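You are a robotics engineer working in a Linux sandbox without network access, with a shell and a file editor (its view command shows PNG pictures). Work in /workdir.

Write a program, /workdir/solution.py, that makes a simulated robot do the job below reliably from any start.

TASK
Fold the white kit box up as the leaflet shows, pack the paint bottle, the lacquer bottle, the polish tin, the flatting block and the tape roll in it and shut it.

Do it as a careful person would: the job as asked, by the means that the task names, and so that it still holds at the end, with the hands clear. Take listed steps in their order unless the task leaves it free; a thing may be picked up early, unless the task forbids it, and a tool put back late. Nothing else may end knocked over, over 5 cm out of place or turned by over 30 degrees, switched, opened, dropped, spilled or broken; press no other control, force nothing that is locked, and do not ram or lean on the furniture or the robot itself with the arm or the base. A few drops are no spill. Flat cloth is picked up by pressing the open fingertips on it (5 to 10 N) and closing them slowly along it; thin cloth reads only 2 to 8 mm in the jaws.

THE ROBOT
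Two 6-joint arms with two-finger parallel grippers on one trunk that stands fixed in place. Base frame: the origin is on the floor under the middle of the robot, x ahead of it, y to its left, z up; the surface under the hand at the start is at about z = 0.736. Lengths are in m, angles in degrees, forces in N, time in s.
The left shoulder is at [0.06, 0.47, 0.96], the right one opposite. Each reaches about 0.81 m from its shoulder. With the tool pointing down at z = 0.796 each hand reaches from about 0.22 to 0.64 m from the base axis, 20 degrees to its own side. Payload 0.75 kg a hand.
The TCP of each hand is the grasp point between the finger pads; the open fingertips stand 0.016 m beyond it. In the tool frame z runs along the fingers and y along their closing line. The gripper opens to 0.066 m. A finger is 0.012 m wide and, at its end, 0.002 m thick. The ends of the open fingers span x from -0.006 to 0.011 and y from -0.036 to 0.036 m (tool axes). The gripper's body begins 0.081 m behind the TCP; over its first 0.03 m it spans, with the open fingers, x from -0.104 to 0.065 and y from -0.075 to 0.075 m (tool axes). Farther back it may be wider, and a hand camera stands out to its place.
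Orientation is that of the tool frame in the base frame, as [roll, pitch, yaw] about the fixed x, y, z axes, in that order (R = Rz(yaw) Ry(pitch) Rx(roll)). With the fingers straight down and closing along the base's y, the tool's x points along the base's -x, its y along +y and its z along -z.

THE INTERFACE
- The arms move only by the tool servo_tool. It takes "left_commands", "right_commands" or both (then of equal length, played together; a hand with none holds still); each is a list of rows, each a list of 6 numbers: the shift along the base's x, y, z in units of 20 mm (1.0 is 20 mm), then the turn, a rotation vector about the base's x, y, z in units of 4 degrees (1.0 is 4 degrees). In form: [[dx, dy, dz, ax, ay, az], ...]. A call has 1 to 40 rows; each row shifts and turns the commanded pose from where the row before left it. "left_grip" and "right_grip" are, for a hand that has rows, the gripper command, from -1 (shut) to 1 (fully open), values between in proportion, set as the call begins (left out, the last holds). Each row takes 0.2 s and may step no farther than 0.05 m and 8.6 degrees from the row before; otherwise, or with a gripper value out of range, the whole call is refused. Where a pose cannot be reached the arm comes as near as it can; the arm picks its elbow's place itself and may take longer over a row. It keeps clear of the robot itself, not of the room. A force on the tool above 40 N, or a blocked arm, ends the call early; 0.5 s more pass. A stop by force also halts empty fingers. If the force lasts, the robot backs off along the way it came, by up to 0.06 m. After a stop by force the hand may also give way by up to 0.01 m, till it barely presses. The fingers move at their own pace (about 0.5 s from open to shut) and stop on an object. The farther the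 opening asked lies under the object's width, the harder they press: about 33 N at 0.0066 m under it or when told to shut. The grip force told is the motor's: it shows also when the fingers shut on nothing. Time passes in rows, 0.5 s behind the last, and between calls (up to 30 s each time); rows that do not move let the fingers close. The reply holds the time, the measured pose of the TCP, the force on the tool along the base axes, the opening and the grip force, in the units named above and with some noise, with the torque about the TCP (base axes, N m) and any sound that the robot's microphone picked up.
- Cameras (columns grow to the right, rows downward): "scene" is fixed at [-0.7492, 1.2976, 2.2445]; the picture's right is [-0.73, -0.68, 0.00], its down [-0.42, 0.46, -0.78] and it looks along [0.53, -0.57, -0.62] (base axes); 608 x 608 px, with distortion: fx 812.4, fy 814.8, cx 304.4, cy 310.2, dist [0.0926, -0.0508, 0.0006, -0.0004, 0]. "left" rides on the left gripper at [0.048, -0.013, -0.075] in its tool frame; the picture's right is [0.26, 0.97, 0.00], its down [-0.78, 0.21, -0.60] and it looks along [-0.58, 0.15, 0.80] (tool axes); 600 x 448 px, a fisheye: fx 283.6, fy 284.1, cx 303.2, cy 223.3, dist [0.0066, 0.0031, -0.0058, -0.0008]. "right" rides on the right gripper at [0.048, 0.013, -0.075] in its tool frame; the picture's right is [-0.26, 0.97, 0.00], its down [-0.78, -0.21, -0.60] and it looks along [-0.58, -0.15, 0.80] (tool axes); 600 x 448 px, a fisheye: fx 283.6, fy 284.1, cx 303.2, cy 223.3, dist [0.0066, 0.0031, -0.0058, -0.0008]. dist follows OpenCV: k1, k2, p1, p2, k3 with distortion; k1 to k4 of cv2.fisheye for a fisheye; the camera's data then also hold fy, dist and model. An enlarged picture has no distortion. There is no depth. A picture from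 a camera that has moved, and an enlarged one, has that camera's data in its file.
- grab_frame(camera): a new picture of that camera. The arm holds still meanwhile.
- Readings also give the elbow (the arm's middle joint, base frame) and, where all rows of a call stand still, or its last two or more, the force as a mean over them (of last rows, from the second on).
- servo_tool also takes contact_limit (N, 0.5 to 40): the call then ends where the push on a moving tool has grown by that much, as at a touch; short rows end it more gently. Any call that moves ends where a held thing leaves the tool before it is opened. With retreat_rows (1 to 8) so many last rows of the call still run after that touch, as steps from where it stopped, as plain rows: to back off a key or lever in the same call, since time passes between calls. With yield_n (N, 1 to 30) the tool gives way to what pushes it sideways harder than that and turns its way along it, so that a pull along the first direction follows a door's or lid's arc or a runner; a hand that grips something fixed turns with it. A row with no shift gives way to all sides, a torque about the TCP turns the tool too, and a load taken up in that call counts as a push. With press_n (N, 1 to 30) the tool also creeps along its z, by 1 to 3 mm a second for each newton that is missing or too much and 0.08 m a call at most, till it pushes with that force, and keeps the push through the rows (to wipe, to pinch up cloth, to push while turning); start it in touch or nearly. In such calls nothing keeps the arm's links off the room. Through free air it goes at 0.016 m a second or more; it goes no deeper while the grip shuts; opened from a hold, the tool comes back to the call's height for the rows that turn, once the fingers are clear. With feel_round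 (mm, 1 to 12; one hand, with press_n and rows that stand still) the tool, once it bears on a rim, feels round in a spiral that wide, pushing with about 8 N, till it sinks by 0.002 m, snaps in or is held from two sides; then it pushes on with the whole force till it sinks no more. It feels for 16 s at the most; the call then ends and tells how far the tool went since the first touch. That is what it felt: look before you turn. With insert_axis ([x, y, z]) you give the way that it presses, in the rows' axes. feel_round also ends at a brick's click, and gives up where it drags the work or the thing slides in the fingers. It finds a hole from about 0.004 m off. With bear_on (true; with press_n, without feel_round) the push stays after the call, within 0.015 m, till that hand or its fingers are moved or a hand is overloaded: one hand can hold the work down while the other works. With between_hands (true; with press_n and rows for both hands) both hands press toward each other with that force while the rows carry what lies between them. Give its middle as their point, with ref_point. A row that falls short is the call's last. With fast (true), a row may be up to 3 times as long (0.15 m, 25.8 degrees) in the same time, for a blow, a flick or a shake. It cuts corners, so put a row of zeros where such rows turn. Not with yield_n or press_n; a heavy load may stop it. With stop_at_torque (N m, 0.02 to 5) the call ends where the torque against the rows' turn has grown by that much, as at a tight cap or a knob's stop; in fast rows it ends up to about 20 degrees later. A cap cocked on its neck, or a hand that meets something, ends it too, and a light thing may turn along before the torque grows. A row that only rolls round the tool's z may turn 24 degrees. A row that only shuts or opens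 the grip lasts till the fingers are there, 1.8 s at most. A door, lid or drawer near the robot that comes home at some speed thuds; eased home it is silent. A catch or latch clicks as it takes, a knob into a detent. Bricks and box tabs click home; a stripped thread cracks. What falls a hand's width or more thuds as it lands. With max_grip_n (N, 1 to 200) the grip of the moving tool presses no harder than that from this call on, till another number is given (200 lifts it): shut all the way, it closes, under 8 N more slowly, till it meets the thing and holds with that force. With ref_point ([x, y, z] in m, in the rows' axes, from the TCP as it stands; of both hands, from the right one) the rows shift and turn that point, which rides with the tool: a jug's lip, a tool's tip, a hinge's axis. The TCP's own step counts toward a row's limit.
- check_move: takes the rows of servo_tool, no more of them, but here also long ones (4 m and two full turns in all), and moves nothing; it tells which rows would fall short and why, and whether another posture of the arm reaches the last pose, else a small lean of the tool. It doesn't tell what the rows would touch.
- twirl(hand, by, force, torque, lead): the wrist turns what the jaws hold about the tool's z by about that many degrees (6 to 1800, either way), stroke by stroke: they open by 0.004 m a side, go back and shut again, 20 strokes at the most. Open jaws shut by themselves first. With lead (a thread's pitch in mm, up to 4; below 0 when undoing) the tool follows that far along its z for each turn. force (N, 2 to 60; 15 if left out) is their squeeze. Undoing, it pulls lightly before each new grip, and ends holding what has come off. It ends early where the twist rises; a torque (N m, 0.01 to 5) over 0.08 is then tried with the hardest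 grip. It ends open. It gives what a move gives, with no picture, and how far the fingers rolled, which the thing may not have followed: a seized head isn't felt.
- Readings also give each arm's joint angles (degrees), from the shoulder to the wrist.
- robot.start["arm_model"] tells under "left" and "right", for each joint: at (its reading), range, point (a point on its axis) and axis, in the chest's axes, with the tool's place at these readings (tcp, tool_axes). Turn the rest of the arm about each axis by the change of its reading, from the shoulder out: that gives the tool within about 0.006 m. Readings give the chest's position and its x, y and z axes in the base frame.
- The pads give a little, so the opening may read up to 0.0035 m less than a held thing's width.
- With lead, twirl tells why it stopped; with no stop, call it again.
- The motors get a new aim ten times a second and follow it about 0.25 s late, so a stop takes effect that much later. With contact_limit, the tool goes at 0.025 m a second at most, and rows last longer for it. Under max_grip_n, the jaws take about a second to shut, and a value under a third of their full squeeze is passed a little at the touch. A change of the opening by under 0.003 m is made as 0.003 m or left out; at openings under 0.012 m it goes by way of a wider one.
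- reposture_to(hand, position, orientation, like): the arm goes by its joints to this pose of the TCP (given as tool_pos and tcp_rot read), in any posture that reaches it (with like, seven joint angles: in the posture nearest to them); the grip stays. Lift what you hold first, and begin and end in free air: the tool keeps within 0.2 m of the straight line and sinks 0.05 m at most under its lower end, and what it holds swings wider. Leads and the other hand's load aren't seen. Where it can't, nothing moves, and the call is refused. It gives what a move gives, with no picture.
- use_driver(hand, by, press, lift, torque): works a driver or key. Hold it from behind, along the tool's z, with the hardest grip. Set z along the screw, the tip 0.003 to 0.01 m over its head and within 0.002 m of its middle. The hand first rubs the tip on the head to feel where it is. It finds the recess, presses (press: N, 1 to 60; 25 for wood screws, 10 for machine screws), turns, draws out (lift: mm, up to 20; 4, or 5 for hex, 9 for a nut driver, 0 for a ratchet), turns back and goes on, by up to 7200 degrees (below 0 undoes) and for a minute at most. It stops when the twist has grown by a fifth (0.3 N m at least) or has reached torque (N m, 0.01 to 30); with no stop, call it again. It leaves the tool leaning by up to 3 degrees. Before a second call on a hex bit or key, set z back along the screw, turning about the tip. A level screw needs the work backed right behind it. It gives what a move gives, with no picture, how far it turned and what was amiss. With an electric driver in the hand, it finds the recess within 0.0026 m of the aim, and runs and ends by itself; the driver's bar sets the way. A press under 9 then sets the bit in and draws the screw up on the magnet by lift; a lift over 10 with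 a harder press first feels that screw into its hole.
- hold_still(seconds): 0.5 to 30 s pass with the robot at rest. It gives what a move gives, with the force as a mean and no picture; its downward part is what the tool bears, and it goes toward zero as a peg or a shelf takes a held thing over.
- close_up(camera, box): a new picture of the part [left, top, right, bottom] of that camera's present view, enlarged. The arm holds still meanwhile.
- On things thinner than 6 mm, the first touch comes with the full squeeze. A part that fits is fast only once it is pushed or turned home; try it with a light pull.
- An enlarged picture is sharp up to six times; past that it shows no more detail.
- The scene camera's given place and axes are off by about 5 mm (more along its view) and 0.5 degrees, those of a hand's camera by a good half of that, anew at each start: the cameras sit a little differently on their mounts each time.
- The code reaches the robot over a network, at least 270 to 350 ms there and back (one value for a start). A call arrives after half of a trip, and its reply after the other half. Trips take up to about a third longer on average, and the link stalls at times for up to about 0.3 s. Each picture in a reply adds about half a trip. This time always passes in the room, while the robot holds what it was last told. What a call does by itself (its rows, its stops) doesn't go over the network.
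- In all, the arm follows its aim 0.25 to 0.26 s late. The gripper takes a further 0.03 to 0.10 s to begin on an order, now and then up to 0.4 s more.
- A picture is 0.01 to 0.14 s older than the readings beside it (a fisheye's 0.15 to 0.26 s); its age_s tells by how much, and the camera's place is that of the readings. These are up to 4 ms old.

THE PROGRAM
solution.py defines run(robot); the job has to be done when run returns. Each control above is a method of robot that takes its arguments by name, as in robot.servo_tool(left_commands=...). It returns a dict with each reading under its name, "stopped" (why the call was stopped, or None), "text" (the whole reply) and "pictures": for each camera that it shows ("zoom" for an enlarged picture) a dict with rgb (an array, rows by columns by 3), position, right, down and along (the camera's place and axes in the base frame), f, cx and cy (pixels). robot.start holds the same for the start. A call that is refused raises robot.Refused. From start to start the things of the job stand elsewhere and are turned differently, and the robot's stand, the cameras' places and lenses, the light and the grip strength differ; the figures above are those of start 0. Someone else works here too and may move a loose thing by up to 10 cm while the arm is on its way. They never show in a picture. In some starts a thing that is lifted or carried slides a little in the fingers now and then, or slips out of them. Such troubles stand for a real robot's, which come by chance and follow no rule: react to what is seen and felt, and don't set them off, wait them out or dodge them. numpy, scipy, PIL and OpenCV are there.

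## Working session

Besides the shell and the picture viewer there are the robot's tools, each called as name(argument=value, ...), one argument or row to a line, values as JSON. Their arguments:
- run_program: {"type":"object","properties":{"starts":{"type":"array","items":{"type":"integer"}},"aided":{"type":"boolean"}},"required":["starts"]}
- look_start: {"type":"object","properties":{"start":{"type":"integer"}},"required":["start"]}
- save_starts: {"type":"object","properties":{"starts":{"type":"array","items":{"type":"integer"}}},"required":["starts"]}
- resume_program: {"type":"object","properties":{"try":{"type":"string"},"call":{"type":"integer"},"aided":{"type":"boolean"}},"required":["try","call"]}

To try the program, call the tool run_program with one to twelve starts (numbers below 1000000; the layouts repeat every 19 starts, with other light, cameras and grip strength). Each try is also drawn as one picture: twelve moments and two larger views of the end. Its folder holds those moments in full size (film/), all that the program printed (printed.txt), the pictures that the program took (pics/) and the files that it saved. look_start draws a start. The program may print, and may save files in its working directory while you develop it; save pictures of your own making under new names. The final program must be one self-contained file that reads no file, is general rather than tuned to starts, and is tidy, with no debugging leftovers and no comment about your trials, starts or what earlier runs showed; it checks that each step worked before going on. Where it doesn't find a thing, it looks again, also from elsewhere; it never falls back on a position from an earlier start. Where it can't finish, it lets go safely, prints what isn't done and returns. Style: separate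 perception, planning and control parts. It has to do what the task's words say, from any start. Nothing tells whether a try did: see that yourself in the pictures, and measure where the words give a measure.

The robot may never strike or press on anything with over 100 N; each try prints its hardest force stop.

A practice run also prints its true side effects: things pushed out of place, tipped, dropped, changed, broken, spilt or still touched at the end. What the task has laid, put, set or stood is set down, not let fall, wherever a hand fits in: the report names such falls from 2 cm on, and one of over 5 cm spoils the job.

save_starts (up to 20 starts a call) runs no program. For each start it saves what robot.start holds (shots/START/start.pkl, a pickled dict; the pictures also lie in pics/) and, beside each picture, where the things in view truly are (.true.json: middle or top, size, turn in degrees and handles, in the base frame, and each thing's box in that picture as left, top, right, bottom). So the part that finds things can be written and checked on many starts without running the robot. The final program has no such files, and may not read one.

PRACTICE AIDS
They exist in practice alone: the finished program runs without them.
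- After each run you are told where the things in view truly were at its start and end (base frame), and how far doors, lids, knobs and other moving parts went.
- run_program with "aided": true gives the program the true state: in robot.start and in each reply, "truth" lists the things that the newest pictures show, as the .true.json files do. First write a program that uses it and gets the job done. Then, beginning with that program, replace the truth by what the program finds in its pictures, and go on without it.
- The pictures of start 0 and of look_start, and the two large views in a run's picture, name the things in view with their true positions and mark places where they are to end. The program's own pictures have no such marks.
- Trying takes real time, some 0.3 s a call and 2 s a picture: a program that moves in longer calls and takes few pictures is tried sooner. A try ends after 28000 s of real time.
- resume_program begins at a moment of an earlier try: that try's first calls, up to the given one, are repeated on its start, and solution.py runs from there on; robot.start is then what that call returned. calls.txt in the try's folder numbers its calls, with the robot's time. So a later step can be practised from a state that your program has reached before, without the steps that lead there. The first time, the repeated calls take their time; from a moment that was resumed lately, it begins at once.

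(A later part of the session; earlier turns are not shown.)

```bash
cd /workdir && sed -n 1,135p src/b2_see.py
```

```text
# ============================================================== perception: pictures

def disc(radius):
    return cv2.getStructuringElement(cv2.MORPH_ELLIPSE, (2 * radius + 1,) * 2)


class View:
    """A picture of a hand's fisheye camera, with the arm's joint readings and the camera's place."""

    def __init__(self, picture, hand, q):
        self.hand, self.q = hand, q
        u, _, vt = np.linalg.svd(np.stack([picture[k] for k in ("right", "down", "along")], axis=1))
        self.place = pose(np.array(picture["position"]) * 1000, u @ vt)
        self.mount = inverse(forward(hand, q)) @ self.place
        self.focal = np.array([picture["f"], picture["fy"]])
        self.middle = np.array([picture["cx"], picture["cy"]])
        self.dist = picture["dist"]
        rgb = cv2.GaussianBlur(np.asarray(picture["rgb"], np.float32), (0, 0), 0.6)
        least = rgb.min(axis=2)
        self.light = rgb / np.median(rgb[least >= np.percentile(least, 97)], axis=0)  # 1 where it is white
        self.shade = self.light.min(axis=2)
        robot = cv2.morphologyEx(np.uint8(self.light.max(axis=2) < 0.3), cv2.MORPH_OPEN, disc(3))
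        robot[[0, -1]], robot[:, [0, -1]] = 1, 1
        self.clear = np.float32(1 - cv2.dilate(robot, disc(6)))

    @property
    def eye(self):
        return self.place[:3, 3]

    def project(self, points, place=None):
        p = apply(inverse(self.place if place is None else place), points)
        r = np.hypot(p[..., 0], p[..., 1]) + 1e-9
        angle, k = np.arctan2(r, p[..., 2]), self.dist
        a2 = np.minimum(angle * angle, 1.7)
        scale = angle / r * (1 + a2 * (k[0] + a2 * (k[1] + a2 * (k[2] + a2 * k[3]))))
        return p[..., :2] * scale[..., None] * self.focal + self.middle


def sample(image, pixels):
    return cv2.remap(image, np.asarray(pixels, np.float32), None, cv2.INTER_LINEAR)


# ============================================================== perception: the box

def edge_evidence(view, bright, dark):
    """For each row of point pairs, how strongly the picture shows steps from white to dark between them."""
    bright, dark = view.project(bright), view.project(dark)
    white = sample(view.shade, bright)
    step = np.clip((white - sample(view.shade, dark)) / (0.1 + 0.3 * white), 0, 1) * (white > 0.42)
    return ((step - 0.3) * sample(view.clear, bright) * sample(view.clear, dark)).sum(axis=1)


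def search_spot(views, box, reach, swing, band):
    """The box, moved by up to reach and turned by up to swing, where its outline fits the pictures best."""
    shifts, yaws = grid(around(reach, band), around(reach, band), [0]), around(swing, band / 3)
    scores = np.zeros((len(yaws), len(shifts)))
    for view in views:
        _, points, darkward = box.edges(view.eye, band)
        every = len(points) // 100 + 1
        for k, yaw in enumerate(yaws if len(points) else []):
            turned = about(box.place[:3, 3], Z, yaw)
            scores[k] += every * edge_evidence(view, *(apply(turned, (points + darkward * d)[::every]) + shifts[:, None]
                                                       for d in (-band, band)))
    k, i = np.unravel_index(scores.argmax(), scores.shape)
    return box.changed((*shifts[i, :2], yaws[k]))


def search_folds(views, box, choices):
    """The box with that choice of folds which fits the pictures best."""
    def score(candidate):
        edges = [(view, *candidate.edges(view.eye)) for view in views]
        return sum(edge_evidence(view, [points - darkward * 1.5], [points + darkward * 1.5])[0]
                   for view, _, points, darkward in edges if len(points))
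    return max((box.changed(folds=folds) for folds in choices), key=score)


class Matches:
    """The steps from white to dark that a picture shows within some pixels of the box's edges."""

    def __init__(self, view, box, reach, place):
        panels, points, darkward = box.edges(place[:3, 3], max(1.5, reach / 4))
        pixels = view.project(points, place)
        along = view.project(points + np.cross(darkward, unit(points - place[:3, 3])), place) - pixels
        normals = unit(along[:, ::-1] * (1, -1))
        normals *= np.sign(dot(normals, view.project(points + darkward, place) - pixels))[:, None]
        offsets = around(reach + 1, 0.5)
        lines = pixels[:, None] + normals[:, None] * offsets[:, None]
        shade, clear = sample(view.shade, lines), sample(view.clear, lines)[:, 2:-2] > 0.99
        steps = (shade[:, :-4] - shade[:, 4:]) * clear * (shade[:, :-4] > 0.42)
        best = (steps * np.exp(-0.3 * (offsets[2:-2] / reach) ** 2))[:, 1:-1].argmax(axis=1) + 1
        before, peak, after = (steps[np.arange(len(best)), best + k] for k in (-1, 0, 1))
        offset = offsets[best + 2] + np.clip((after - before) / np.maximum(2 * peak - before - after, 1e-5), -2, 2) / 4
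        found = peak > 0.1
        over_table = unit(points - place[:3, 3])[:, 2] < -0.4
        self.view, self.expected = view, (clear[:, clear.shape[1] // 2] & (over_table | found)).sum()
        self.panels, self.normals = panels[found], normals[found]
        self.pixels = (pixels + normals * offset[:, None])[found]
        poses = box.poses[self.panels]
        self.points = np.einsum("nji,nj->ni", poses[:, :3, :3], points[found] - poses[:, :3, 3])

    def misses(self, box, place=None):
        return dot(self.view.project(box.carry(self.panels, self.points), place) - self.pixels, self.normals)


def fit_camera(view, box):
    """Where the camera must be for the box to look as it does, that place's covariance, and how well it fits."""
    values = np.zeros(6)
    for reach in (24, 16, 10, 6, 4, 3):
        matches = Matches(view, box, reach, view.place @ nudge(values))
        fit = least_squares(lambda v: np.r_[matches.misses(box, view.place @ nudge(v)), v * reach / 100], values,
                            loss="cauchy", f_scale=reach / 6, max_nfev=12)
        values = fit.x
    hits = (np.abs(fit.fun[:-6]) < 1.2).sum()
    spread = np.linalg.inv(fit.jac.T @ fit.jac + np.eye(6) * 1e-4)
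    return view.place @ nudge(values), spread, hits / max(matches.expected, 80)


def fit_box(views, box, loose):
    """The box with its spot and the loose creases fitted to the pictures, and the share of its edges that fit."""
    def changed(values):
        return box.changed(values[:3], {name: box.folds[name] + v for name, v in zip(loose, values[3:])})

    def misses(values):
        candidate = changed(values)
        return np.concatenate([m.misses(candidate) for m in matches])

    values, doubt = np.zeros(3 + len(loose)), np.array([5, 5, 2] + [6] * len(loose))
    for reach in (8, 5, 3):
        matches = [Matches(view, changed(values), reach, view.place) for view in views]
        scale = reach / 3
        values = least_squares(lambda v: np.r_[np.arcsinh(misses(v) / scale), v / doubt], values, max_nfev=8).x
    return changed(values), (np.abs(misses(values)) < 2).sum() / max(sum(m.expected for m in matches), 50)


# ============================================================== perception: the arms' errors
```

```bash
cd /workdir && wc -l src/*
```

```text
  169 src/a_base.py
  137 src/b1_box.py
  183 src/b2_see.py
  135 src/b3_items.py
   68 src/b4_scene.py
  318 src/c1_fold.py
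  145 src/c2_pack.py
  211 src/d_control.py
  470 src/e_job.py
 1836 total
```

```bash
cd /workdir && cat src/e_job.py
```

```text
# ============================================================== the job

class Worker:
    """Moves and looks in the box's frame."""

    def __init__(self, robot):
        self.scene = Scene()
        self.mover = Mover(robot, self.scene.calibration)
        self.pinned = None  # the hold that is being kept

    @property
    def box(self):
        return self.scene.box

    @property
    def folds(self):
        return self.scene.box.folds

    def hand(self, role):
        return hand_for(role, self.box)

    def where(self, role, across=0.0):
        """Where the tip is, or a point this far from it along the closing line."""
        return apply(inverse(self.box.place) @ self.mover.arms[self.hand(role)].tip, Y * across * self.box.side)

    def expect(self, folds=None, by=(0, 0, 0)):
        self.scene.box = self.box.changed(by, folds)

    def go(self, role, stops, width=None, **options):
        hand = self.hand(role)
        self.mover.move({hand: [stop.placed(self.box.place) for stop in stops]},
                        None if width is None else {hand: width}, **options)

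    def travel(self, stops, width=None):
        """Lead the hands of these roles to their stops, over all that lies on the table."""
        if self.pinned and self.pinned.role in stops:
            self.pinned = None
        self.mover.travel({self.hand(role): stop.placed(self.box.place) for role, stop in stops.items()},
                          clear_height(self.box), width)

    def look(self, roles, *searches):
        """Follow the box with these hands' cameras, from higher up as well if need be."""
        hands, views = [self.hand(role) for role in roles], []
        for shift in (None, pose((25, 0, 35))):
            if shift is not None:
                self.mover.move({hand: [Stop(shift @ self.mover.arms[hand].goal.tip)] for hand in hands}, free=True)
            views += [self.mover.view(hand) for hand in hands]
            if self.scene.see_box(views, searches):
                return
        raise Trouble("the box isn't seen as expected")

    def inspect(self, stops, *searches):
        self.travel(stops, FULL_OPEN)
        self.look(stops, *searches)

    def pin(self, hold, force=20.0):
        if self.pinned != hold:
            self.travel({hold.role: hold.stop(8)}, 0)
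            self.go(hold.role, [hold.stop(3), hold.stop(3, force)], speed=40)
            self.pinned = hold

    def rest(self, hands):
        away = [hand for hand in hands if not is_near(self.mover.arms[hand].goal.tip, rest_stop(hand).tip)]
        if away:
            self.mover.travel({hand: rest_stop(hand) for hand in away}, clear_height(self.box))

    def withdraw(self):
        """Let go of the card, and lead both hands back along their fingers and up."""
        hands, hold, self.pinned = HANDS, self.pinned, None
        if hold:
            hands = self.hand(1 - hold.role), self.hand(hold.role)
            self.go(hold.role, [hold.stop(3, 15)], speed=40)
        for hand in hands:
            arm = self.mover.arms[hand]
            if self.box and arm.tip[2, 3] < clear_height(self.box):
                if arm.pinching:
                    self.mover.grip(hand, max(arm.width + 8, 40))
                self.mover.move({hand: [Stop(arm.tip), Stop(pose(Z * 10) @ arm.tip @ pose(-Z * 50))]}, speed=60, free=True)
        if self.box:
            self.rest(HANDS)


class Packer(Worker):
    """Finds the blank and the things, and moves the things."""

    def survey(self, hands, shift=0):
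        views = []
        for stops in zip(*(survey_stops(hand, shift) for hand in hands)):
            self.mover.travel(dict(zip(hands, stops)), ROUGH_TABLE_HEIGHT + 200)
            views += [self.mover.view(hand) for hand in hands]
        return views

    def find_all(self):
        scene = self.scene
        views = [self.mover.view(hand) for hand in HANDS] + self.survey(HANDS)
        for view in views:
            scene.see_blank(view)
        check(self.box, "the blank isn't found")
        for hand in HANDS:
            for stop in calibration_stops(hand, self.box):
                self.mover.travel({hand: stop}, self.box.height + 60)
                scene.see_blank(self.mover.view(hand))
            self.mover.travel({hand: rest_stop(hand)}, self.box.height + 60)
            check(scene.calibration.count(hand) > 6, "too few pictures show the blank")
        for view in views:
            view.place = scene.calibration.camera(view)
        for name in KINDS:
            if not scene.see_item(name, views):
                self.search(name)
        scene.table = Table(views, scene.calibration.blanks[0], scene.items.values())

    def search(self, name):
        check(any(self.scene.see_item(name, self.survey(HANDS, shift)) for shift in (0, 190, -120)), f"the {name} isn't found")

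    def hover_over(self, name, places):
        plan = plan_transfer(name, self.scene, places())
        check(plan, f"the {name} is out of reach")
        self.rest(set(HANDS) - {plan.hand})
        if not is_near(self.mover.arms[plan.hand].goal.tip, plan.way[0] @ HOVER):
            self.mover.travel({plan.hand: Stop(plan.way[0] @ HOVER)}, clear_height(self.box), FULL_OPEN)
        return plan

    def approach(self, name, places):
        """Come down over a thing until it is seen to stay put; returns the plan for it."""
        mover, scene = self.mover, self.scene
        for _ in range(5):
            if not scene.see_item(name, [mover.view(self.hover_over(name, places).hand)], 130):
                self.search(name)
                continue
            plan, before = self.hover_over(name, places), scene.items[name].point
            mover.travel({plan.hand: Stop(plan.way[0] @ CLOSE)}, self.box.height, plan.width)
            if scene.see_item(name, [mover.view(plan.hand)], 130) and np.linalg.norm(scene.items[name].point - before) < 4:
                return plan
        raise Trouble(f"the {name} isn't where it was seen")

    def transfer(self, name, places):
        """Pick a thing up and set it down at one of the places that this function gives."""
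        mover, kind = self.mover, KINDS[name]
        plan = self.approach(name, places)
        hand, way = plan.hand, [Stop(tip) for tip in plan.way]
        mover.settle(hand)
        mover.move({hand: way[:1]}, speed=50)
        held = mover.grip(hand, 0, rest=7, force=ITEM_GRIP)
        check(abs(held - kind.width) < 7, f"the {name} isn't in the fingers")
        self.carry(hand, way)
        mover.grip(hand, held + 9)
        mover.move({hand: [Stop(plan.way[-1] @ HOVER)]}, speed=70, free=True)
        self.scene.items[name] = plan.place
        mover.grip(hand, FULL_OPEN)
        check(self.scene.see_item(name, [mover.view(hand)], 60), f"the {name} isn't seen where it was set down")

    def carry(self, hand, way):
        """Carry a thing along its way; if that is barred, set it down where it came from."""
        arm = self.mover.arms[hand]
        held = arm.width
        try:
            self.mover.move({hand: way[1:-1]}, speed=100)
        except Trouble as trouble:
            if not isinstance(trouble, Slip):
                self.mover.move({hand: arm.rest_of(way[::-1])}, speed=60)
            raise
        self.mover.move({hand: way[-1:]}, speed=50)
        check(arm.width > held - 5, "it has slipped out of the fingers")

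    def clear_ground(self):
        needed = swept_ground(self.box, work_spot(self.scene.table, self.box, *BLANK_SPOT))
        for name in KINDS:
            if needed.query(outline(name, self.scene.items[name])[:, :2])[0].min() < 12:
                self.transfer(name, lambda: spare_places(name, self.scene, needed))

    def look_into_tray(self):
        self.rest([self.hand(BACK)])
        self.inspect({FRONT: TRAY_LOOKOUT})

    def pack(self, name):
        self.look_into_tray()
        self.transfer(name, lambda: berth(name, self.box))
        check(is_packed(name, self.scene.items[name], self.box), f"the {name} lies askew")

    def check_packing(self):
        """Look at all things in the tray once more, and pack again what is out of place."""
        self.look_into_tray()
        views = [self.mover.view(self.hand(FRONT))]
        self.travel({FRONT: STEEP_LOOKOUT})
        views.append(self.mover.view(self.hand(FRONT)))
        for name in BERTHS:
            if not (self.scene.see_item(name, views, 60) and is_packed(name, self.scene.items[name], self.box)):
                self.pack(name)


class Job(Packer):
    """Folds the box and shuts it."""

    def slide(self, roles, spot):
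        """Slide the box to a spot with the hands that have hold of it."""
        start, by = self.box, spot - self.box.spot
        moves = [start.changed(by * share).place @ inverse(start.place) for share in (0.25, 0.5, 0.75, 1)]
        arms = [self.mover.arms[self.hand(role)] for role in roles]
        ends = [moves[-1] @ arm.tip for arm in arms]
        self.mover.move({arm.name: [arm.goal.placed(move) for move in moves] for arm in arms}, speed=40)
        lags = [(end - arm.tip)[:3, 3] * (X + Y) for arm, end in zip(arms, ends)]
        self.mover.move({arm.name: [arm.goal.placed(pose(lag))] for arm, lag in zip(arms, lags)}, speed=40)
        self.expect(by=by)

    def spot(self):
        """Where both hands reach what is to be folded next."""
        return work_spot(self.scene.table, self.box, *(LID_SPOT if self.folds["front"] > 80 else BLANK_SPOT))

    def is_in_place(self, slack):
        return (np.abs(self.spot() - self.box.spot) < SPOT_SLACK * slack).all()

    def lay_out(self):
        """Slide the blank to its spot under two fingertips."""
        for slack in (1, 1, 1, 1.5, 2):
            holds = [drag_hold(role, self.box, self.spot()) for role in (FRONT, BACK)]
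            self.inspect({hold.role: hold.stop(90) for hold in holds})
            if self.is_in_place(slack):
                return
            self.travel({hold.role: hold.stop(8) for hold in holds}, 0)
            for hold in holds:
                self.go(hold.role, [hold.stop(3), hold.stop(3, 13)], speed=40)
            self.slide((FRONT, BACK), self.spot())
        raise Trouble("the blank doesn't slide")

    def shift_tray(self):
        """Slide the tray to its spot by its front wall."""
        for slack in (1, 1, 1.5, 2):
            self.inspect({FRONT: lookout(FRONT)})
            if self.is_in_place(slack):
                return
            self.travel({FRONT: wall_grip()}, 40)
            check(self.mover.grip(self.hand(FRONT), 0) > 4, "the front wall isn't in the fingers")
            self.slide([FRONT], self.spot())
            self.mover.grip(self.hand(FRONT), 40)
        raise Trouble("the tray doesn't slide")

    def keep_in_place(self):
        if not self.is_in_place(2.5):
            self.withdraw()
            (self.shift_tray if self.folds["front"] > 80 else self.lay_out)()

    def pry(self, name, crease):
        """Pin the card, and pry a panel off the table far enough for a finger to get under it."""
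        leaf = LEAVES[name]
        role, search = 1 - leaf.hold.role, angles(crease, 0, leaf.wanted[1] + 30)
        self.inspect({role: leaf.lookout}, search)
        self.pin(leaf.hold)
        self.look([role], search)
        for force, drop in ((7, 6.5), (9, 6.5), (11, 2.5)):  # at last, the inner finger rides on the card
            if self.folds[crease] > PRIED:
                return
            way = self.reachable(role, partial(leaf.pry, force, drop))
            self.travel({role: way[0]}, leaf.width)
            for stop in way[1:]:  # in one sweep, the finger would lose its bite
                self.go(role, [stop], speed=30)
            self.inspect({role: leaf.lookout}, search)
        check(self.folds[crease] > PRIED, "the finger slips off the edge")

    def reachable(self, role, way_for, lean_factors=(1, 1.5, 2, 2.5, 3)):
        """The way with the first of these leans of the fingers that the arm reaches."""
        ways = map(way_for, lean_factors)
        return min(ways, key=lambda way: way_strain(self.hand(role), [stop.placed(self.box.place).tip for stop in way]))

    def fold_leaf(self, name):
        """Raise a panel, and hold it bent over so that its crease sets."""
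        self.keep_in_place()
        self.pry(name, name)
        leaf = LEAVES[name]
        role, (least, best), (angle, most) = 1 - leaf.hold.role, leaf.wanted, leaf.bends
        for _ in range(3):
            if self.folds[name] > least:
                return
            way = self.reachable(role, partial(leaf.bend, self.folds[name], angle))
            self.travel({role: way[0]}, leaf.width)
            self.go(role, way[1:-4], speed=60)
            self.mover.wait(leaf.seconds)
            self.go(role, way[-4:], speed=60)
            self.expect({name: best})
            self.inspect({role: leaf.lookout}, angles(name, 0, best + 30))
            angle = min(angle + (best - self.folds[name]) * 1.3, most)
        check(self.folds[name] > least, "it springs back too far")

    def fold_ear(self, name):
        self.keep_in_place()
        hold = EAR_HOLDS[name.split()[0]]
        role, search = 1 - hold.role, angles(name, 0, 115, 5)
        self.inspect({role: lookout(role)}, search)
        if self.pinned != hold:
            self.pin(hold)
            self.look([role], search)
        for _ in range(2):
            way = self.reachable(role, partial(ear_way, name), (1, 0.8, 0.6, 0.4))
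            self.travel({role: way[0]}, EAR_WIDTH)
            self.go(role, way[1:-5], speed=60)
            self.mover.wait(12)
            self.go(role, way[-5:])
            self.expect({name: 88})
            self.inspect({role: lookout(role)}, search)
            if self.folds[name] > 72:
                return
        raise Trouble("it springs back too far")

    def roll_front_wall(self):
        """Stand the front wall up, roll the inner wall over the ears and press its tabs home."""
        if self.folds["front"] > 10:
            self.inspect({FRONT: lookout(FRONT), BACK: lookout(BACK)}, FRONT_WALL_SHAPES)
            self.pin(LEAVES["inner"].hold)
            self.look([FRONT])
        else:
            self.pry("inner", "rim")
        half_folded = self.folds["front"] > 35
        stages = roll_over_stages(half_folded)
        if half_folded:
            self.travel({FRONT: leading_tip(-165, 72, FULL_OPEN)}, FULL_OPEN)
        else:
            way = front_wall_way()
            self.travel({FRONT: way[0]}, 0)
            self.go(FRONT, way[1:], speed=60)
        self.expect(LOCKED)
        self.mover.clicks = 0
        for stop, width in stages:
            self.bear_down(stop, width)
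        clicked = False
        for _ in range(3):
            with suppress(Overload):
                self.pinch_front_wall(stages[-1][0])
                clicked = self.press_tabs_home()
            if clicked:
                break
        self.travel({BACK: lookout(BACK)})
        self.mover.grip(self.hand(FRONT), FULL_OPEN)
        self.inspect({FRONT: lookout(FRONT), BACK: lookout(BACK)}, FRONT_WALL_SHAPES)
        check(self.folds["front"] > 80 and (clicked or self.folds["rim"] + self.folds["inner"] > 165), "the tabs aren't home")
        self.expect(LOCKED)

    def bear_down(self, stop, width=None):
        """Lead the front hand down toward a stop, pressing only moderately on what bars its way."""
        short = max(self.where(FRONT)[2] - 15 - stop.tip[2, 3], 0)
        self.go(FRONT, [stop.placed(pose(Z * short))], width, speed=50)

    def pinch_front_wall(self, stop):
        """Pinch the double wall flat; each time the fingers ease, they slide farther down it."""
        hand = self.hand(FRONT)
        arm = self.mover.arms[hand]
        for width in (26, 26, 29, 29, 32, 32, 35):
            check(self.mover.grip(hand, 0) > 5, "the inner wall isn't in the fingers")
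            if arm.width < 10 and self.where(FRONT)[2] < 28:
                return
            self.mover.grip(hand, width, rest=2)
            if self.where(FRONT)[2] > 26:
                if arm.force[2] < 6:  # on letting go, the robot has eased its arm
                    arm.restart()
                self.bear_down(stop)
        raise Trouble("the inner wall doesn't fold down")

    def press_tabs_home(self):
        """Bear on the rim and work the pinch; True once both tabs have clicked."""
        hand = self.hand(FRONT)
        for shift in (-0.5, -2.5, 1.5, -0.5):
            y = self.where(FRONT)[1] + shift
            self.travel({BACK: on_rim(y, 10)})
            self.mover.settle(self.hand(BACK))
            self.go(BACK, [on_rim(y, 0), on_rim(y, 0, 20)], speed=30)
            for width in (13, 13, 18, 18):
                self.mover.grip(hand, width)
                self.mover.grip(hand, 0)
                if self.mover.clicks >= 2:
                    return True
                if self.where(BACK)[2] < WALL_HEIGHT - 7:
                    break
        return False

    def raise_back_wall(self):
        """Draw the tray back by its flap, then pull the lid up, taut, so that the back wall's crease gives."""
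        search = angles("back", 0, 60)
        self.inspect({BACK: LEAVES["flap"].lookout, FRONT: lookout(FRONT)}, search)
        if self.folds["back"] > RAISED:
            return
        hand, flap = self.hand(BACK), self.folds["flap"]
        grip = flap_grip(self.folds["back"], 0, flap)
        self.travel({BACK: Stop(grip.tip @ pose(-Z * 35))}, 24)
        self.go(BACK, [grip], speed=50)
        check(self.mover.grip(hand, 0) > 1, "the flap isn't in the fingers")
        self.slide([BACK], np.array([self.spot()[0], TRAY_Y * self.box.side, 0]))
        self.inspect({FRONT: lookout(FRONT)})
        self.pin(FLOOR_HOLD, 16)
        up, down = pull_up_ways(flap)
        self.expect({"back": 60})
        self.go(BACK, up, speed=80)
        self.mover.wait(8)
        self.go(BACK, down, speed=80)
        self.mover.grip(hand, 24)
        self.go(BACK, [Stop(down[-1].tip @ pose(-Z * 45))], free=True)
        self.expect({"back": 18})
        self.inspect({FRONT: TRAY_LOOKOUT}, search)
        check(self.folds["back"] > RAISED, "the back wall lies flat again")

    def fold_lid_over(self):
        """With the tray backed by one hand, stand the back wall up and fold the lid most of the way over."""
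        self.travel({FRONT: tray_stop(-125, 50)}, 60)
        self.go(FRONT, [tray_stop(-100, 38), tray_stop(-89, 38)], speed=50)
        way, straddle = lid_ways(self.folds["back"], self.folds["lid"])
        self.travel({BACK: way[0]}, PUSH_WIDTH)
        self.expect({"back": 90, "lid": 0})
        self.go(BACK, way[1:], speed=60)
        self.go(BACK, straddle[:1], STRADDLE_WIDTH, speed=60)
        self.go(BACK, straddle[1:], speed=40)
        self.expect({"lid": 58})
        self.go(FRONT, [tray_stop(-135, 40), tray_stop(-145, 150)], free=True)

    def tuck_flap_in(self):
        """Push the flap in and lead the lid down; the tray ends against the finger behind its back wall."""
        way = flap_in_way(self.folds["flap"])
        self.travel({FRONT: way[0]}, TUCK_WIDTH)
        for stops in (way[1:], LID_DOWN_WAY):
            self.expect(by=np.r_[self.box.place[:2, 1] * (self.where(BACK, STRADDLE_WIDTH / 2)[1] - 88), 0])
            self.go(FRONT, stops, speed=50)
        self.expect(SHUT)

    def lid_angle(self, lookouts):
        self.inspect(lookouts, LID_SHAPES)
        return self.folds["back"] + self.folds["lid"]

    def shut(self):
        front, both = {FRONT: lookout(FRONT)}, {role: lookout(role) for role in (FRONT, BACK)}
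        if self.lid_angle(front | {BACK: HIGH_LOOKOUT}) < 168:
            self.fold_lid_over()
            for _ in range(3):
                self.tuck_flap_in()
                if self.lid_angle(front) > 168:
                    break
            check(self.lid_angle(both) > 168, "the flap isn't in")
        self.travel({FRONT: on_top(75)}, 0)
        self.go(FRONT, [on_top(WALL_HEIGHT + 1)], speed=30, rest=3)
        check(self.lid_angle(both) > 175, "the lid doesn't stay down")

    def steps(self):
        ears = [f"{end} ear{sign}" for end in ("front", "back") for sign in "-+"]
        return [("find the blank and the things", self.find_all), ("make room", self.clear_ground),
                ("lay the blank out", self.lay_out),
                *((f"fold {name}", partial(self.fold_leaf, name)) for name in ("side+", "side-")),
                *((f"fold {name}", partial(self.fold_ear, name)) for name in ears),
                ("lock the front wall", self.roll_front_wall), ("shift the tray", self.shift_tray),
                *((f"fold {name}", partial(self.fold_leaf, name)) for name in ("wing+", "wing-", "flap")),
                ("raise the back wall", self.raise_back_wall),
                *((f"pack the {name}", partial(self.pack, name)) for name in BERTHS),
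                ("check the packing", self.check_packing), ("shut the lid", self.shut)]

    def attempt(self, title, step):
        for _ in range(4):
            try:
                step()
                return True
            except Trouble as trouble:
                print(f"{title}: {trouble}")
                with suppress(Trouble):
                    self.withdraw()
        return False


def run(robot):
    job = Job(robot)
    steps = job.steps()
    while steps and job.attempt(*steps[0]):
        steps.pop(0)
    with suppress(Trouble):
        job.withdraw()
    print("Not done: " + ", ".join(title for title, _ in steps) if steps else "The box is folded, packed and shut.")
```

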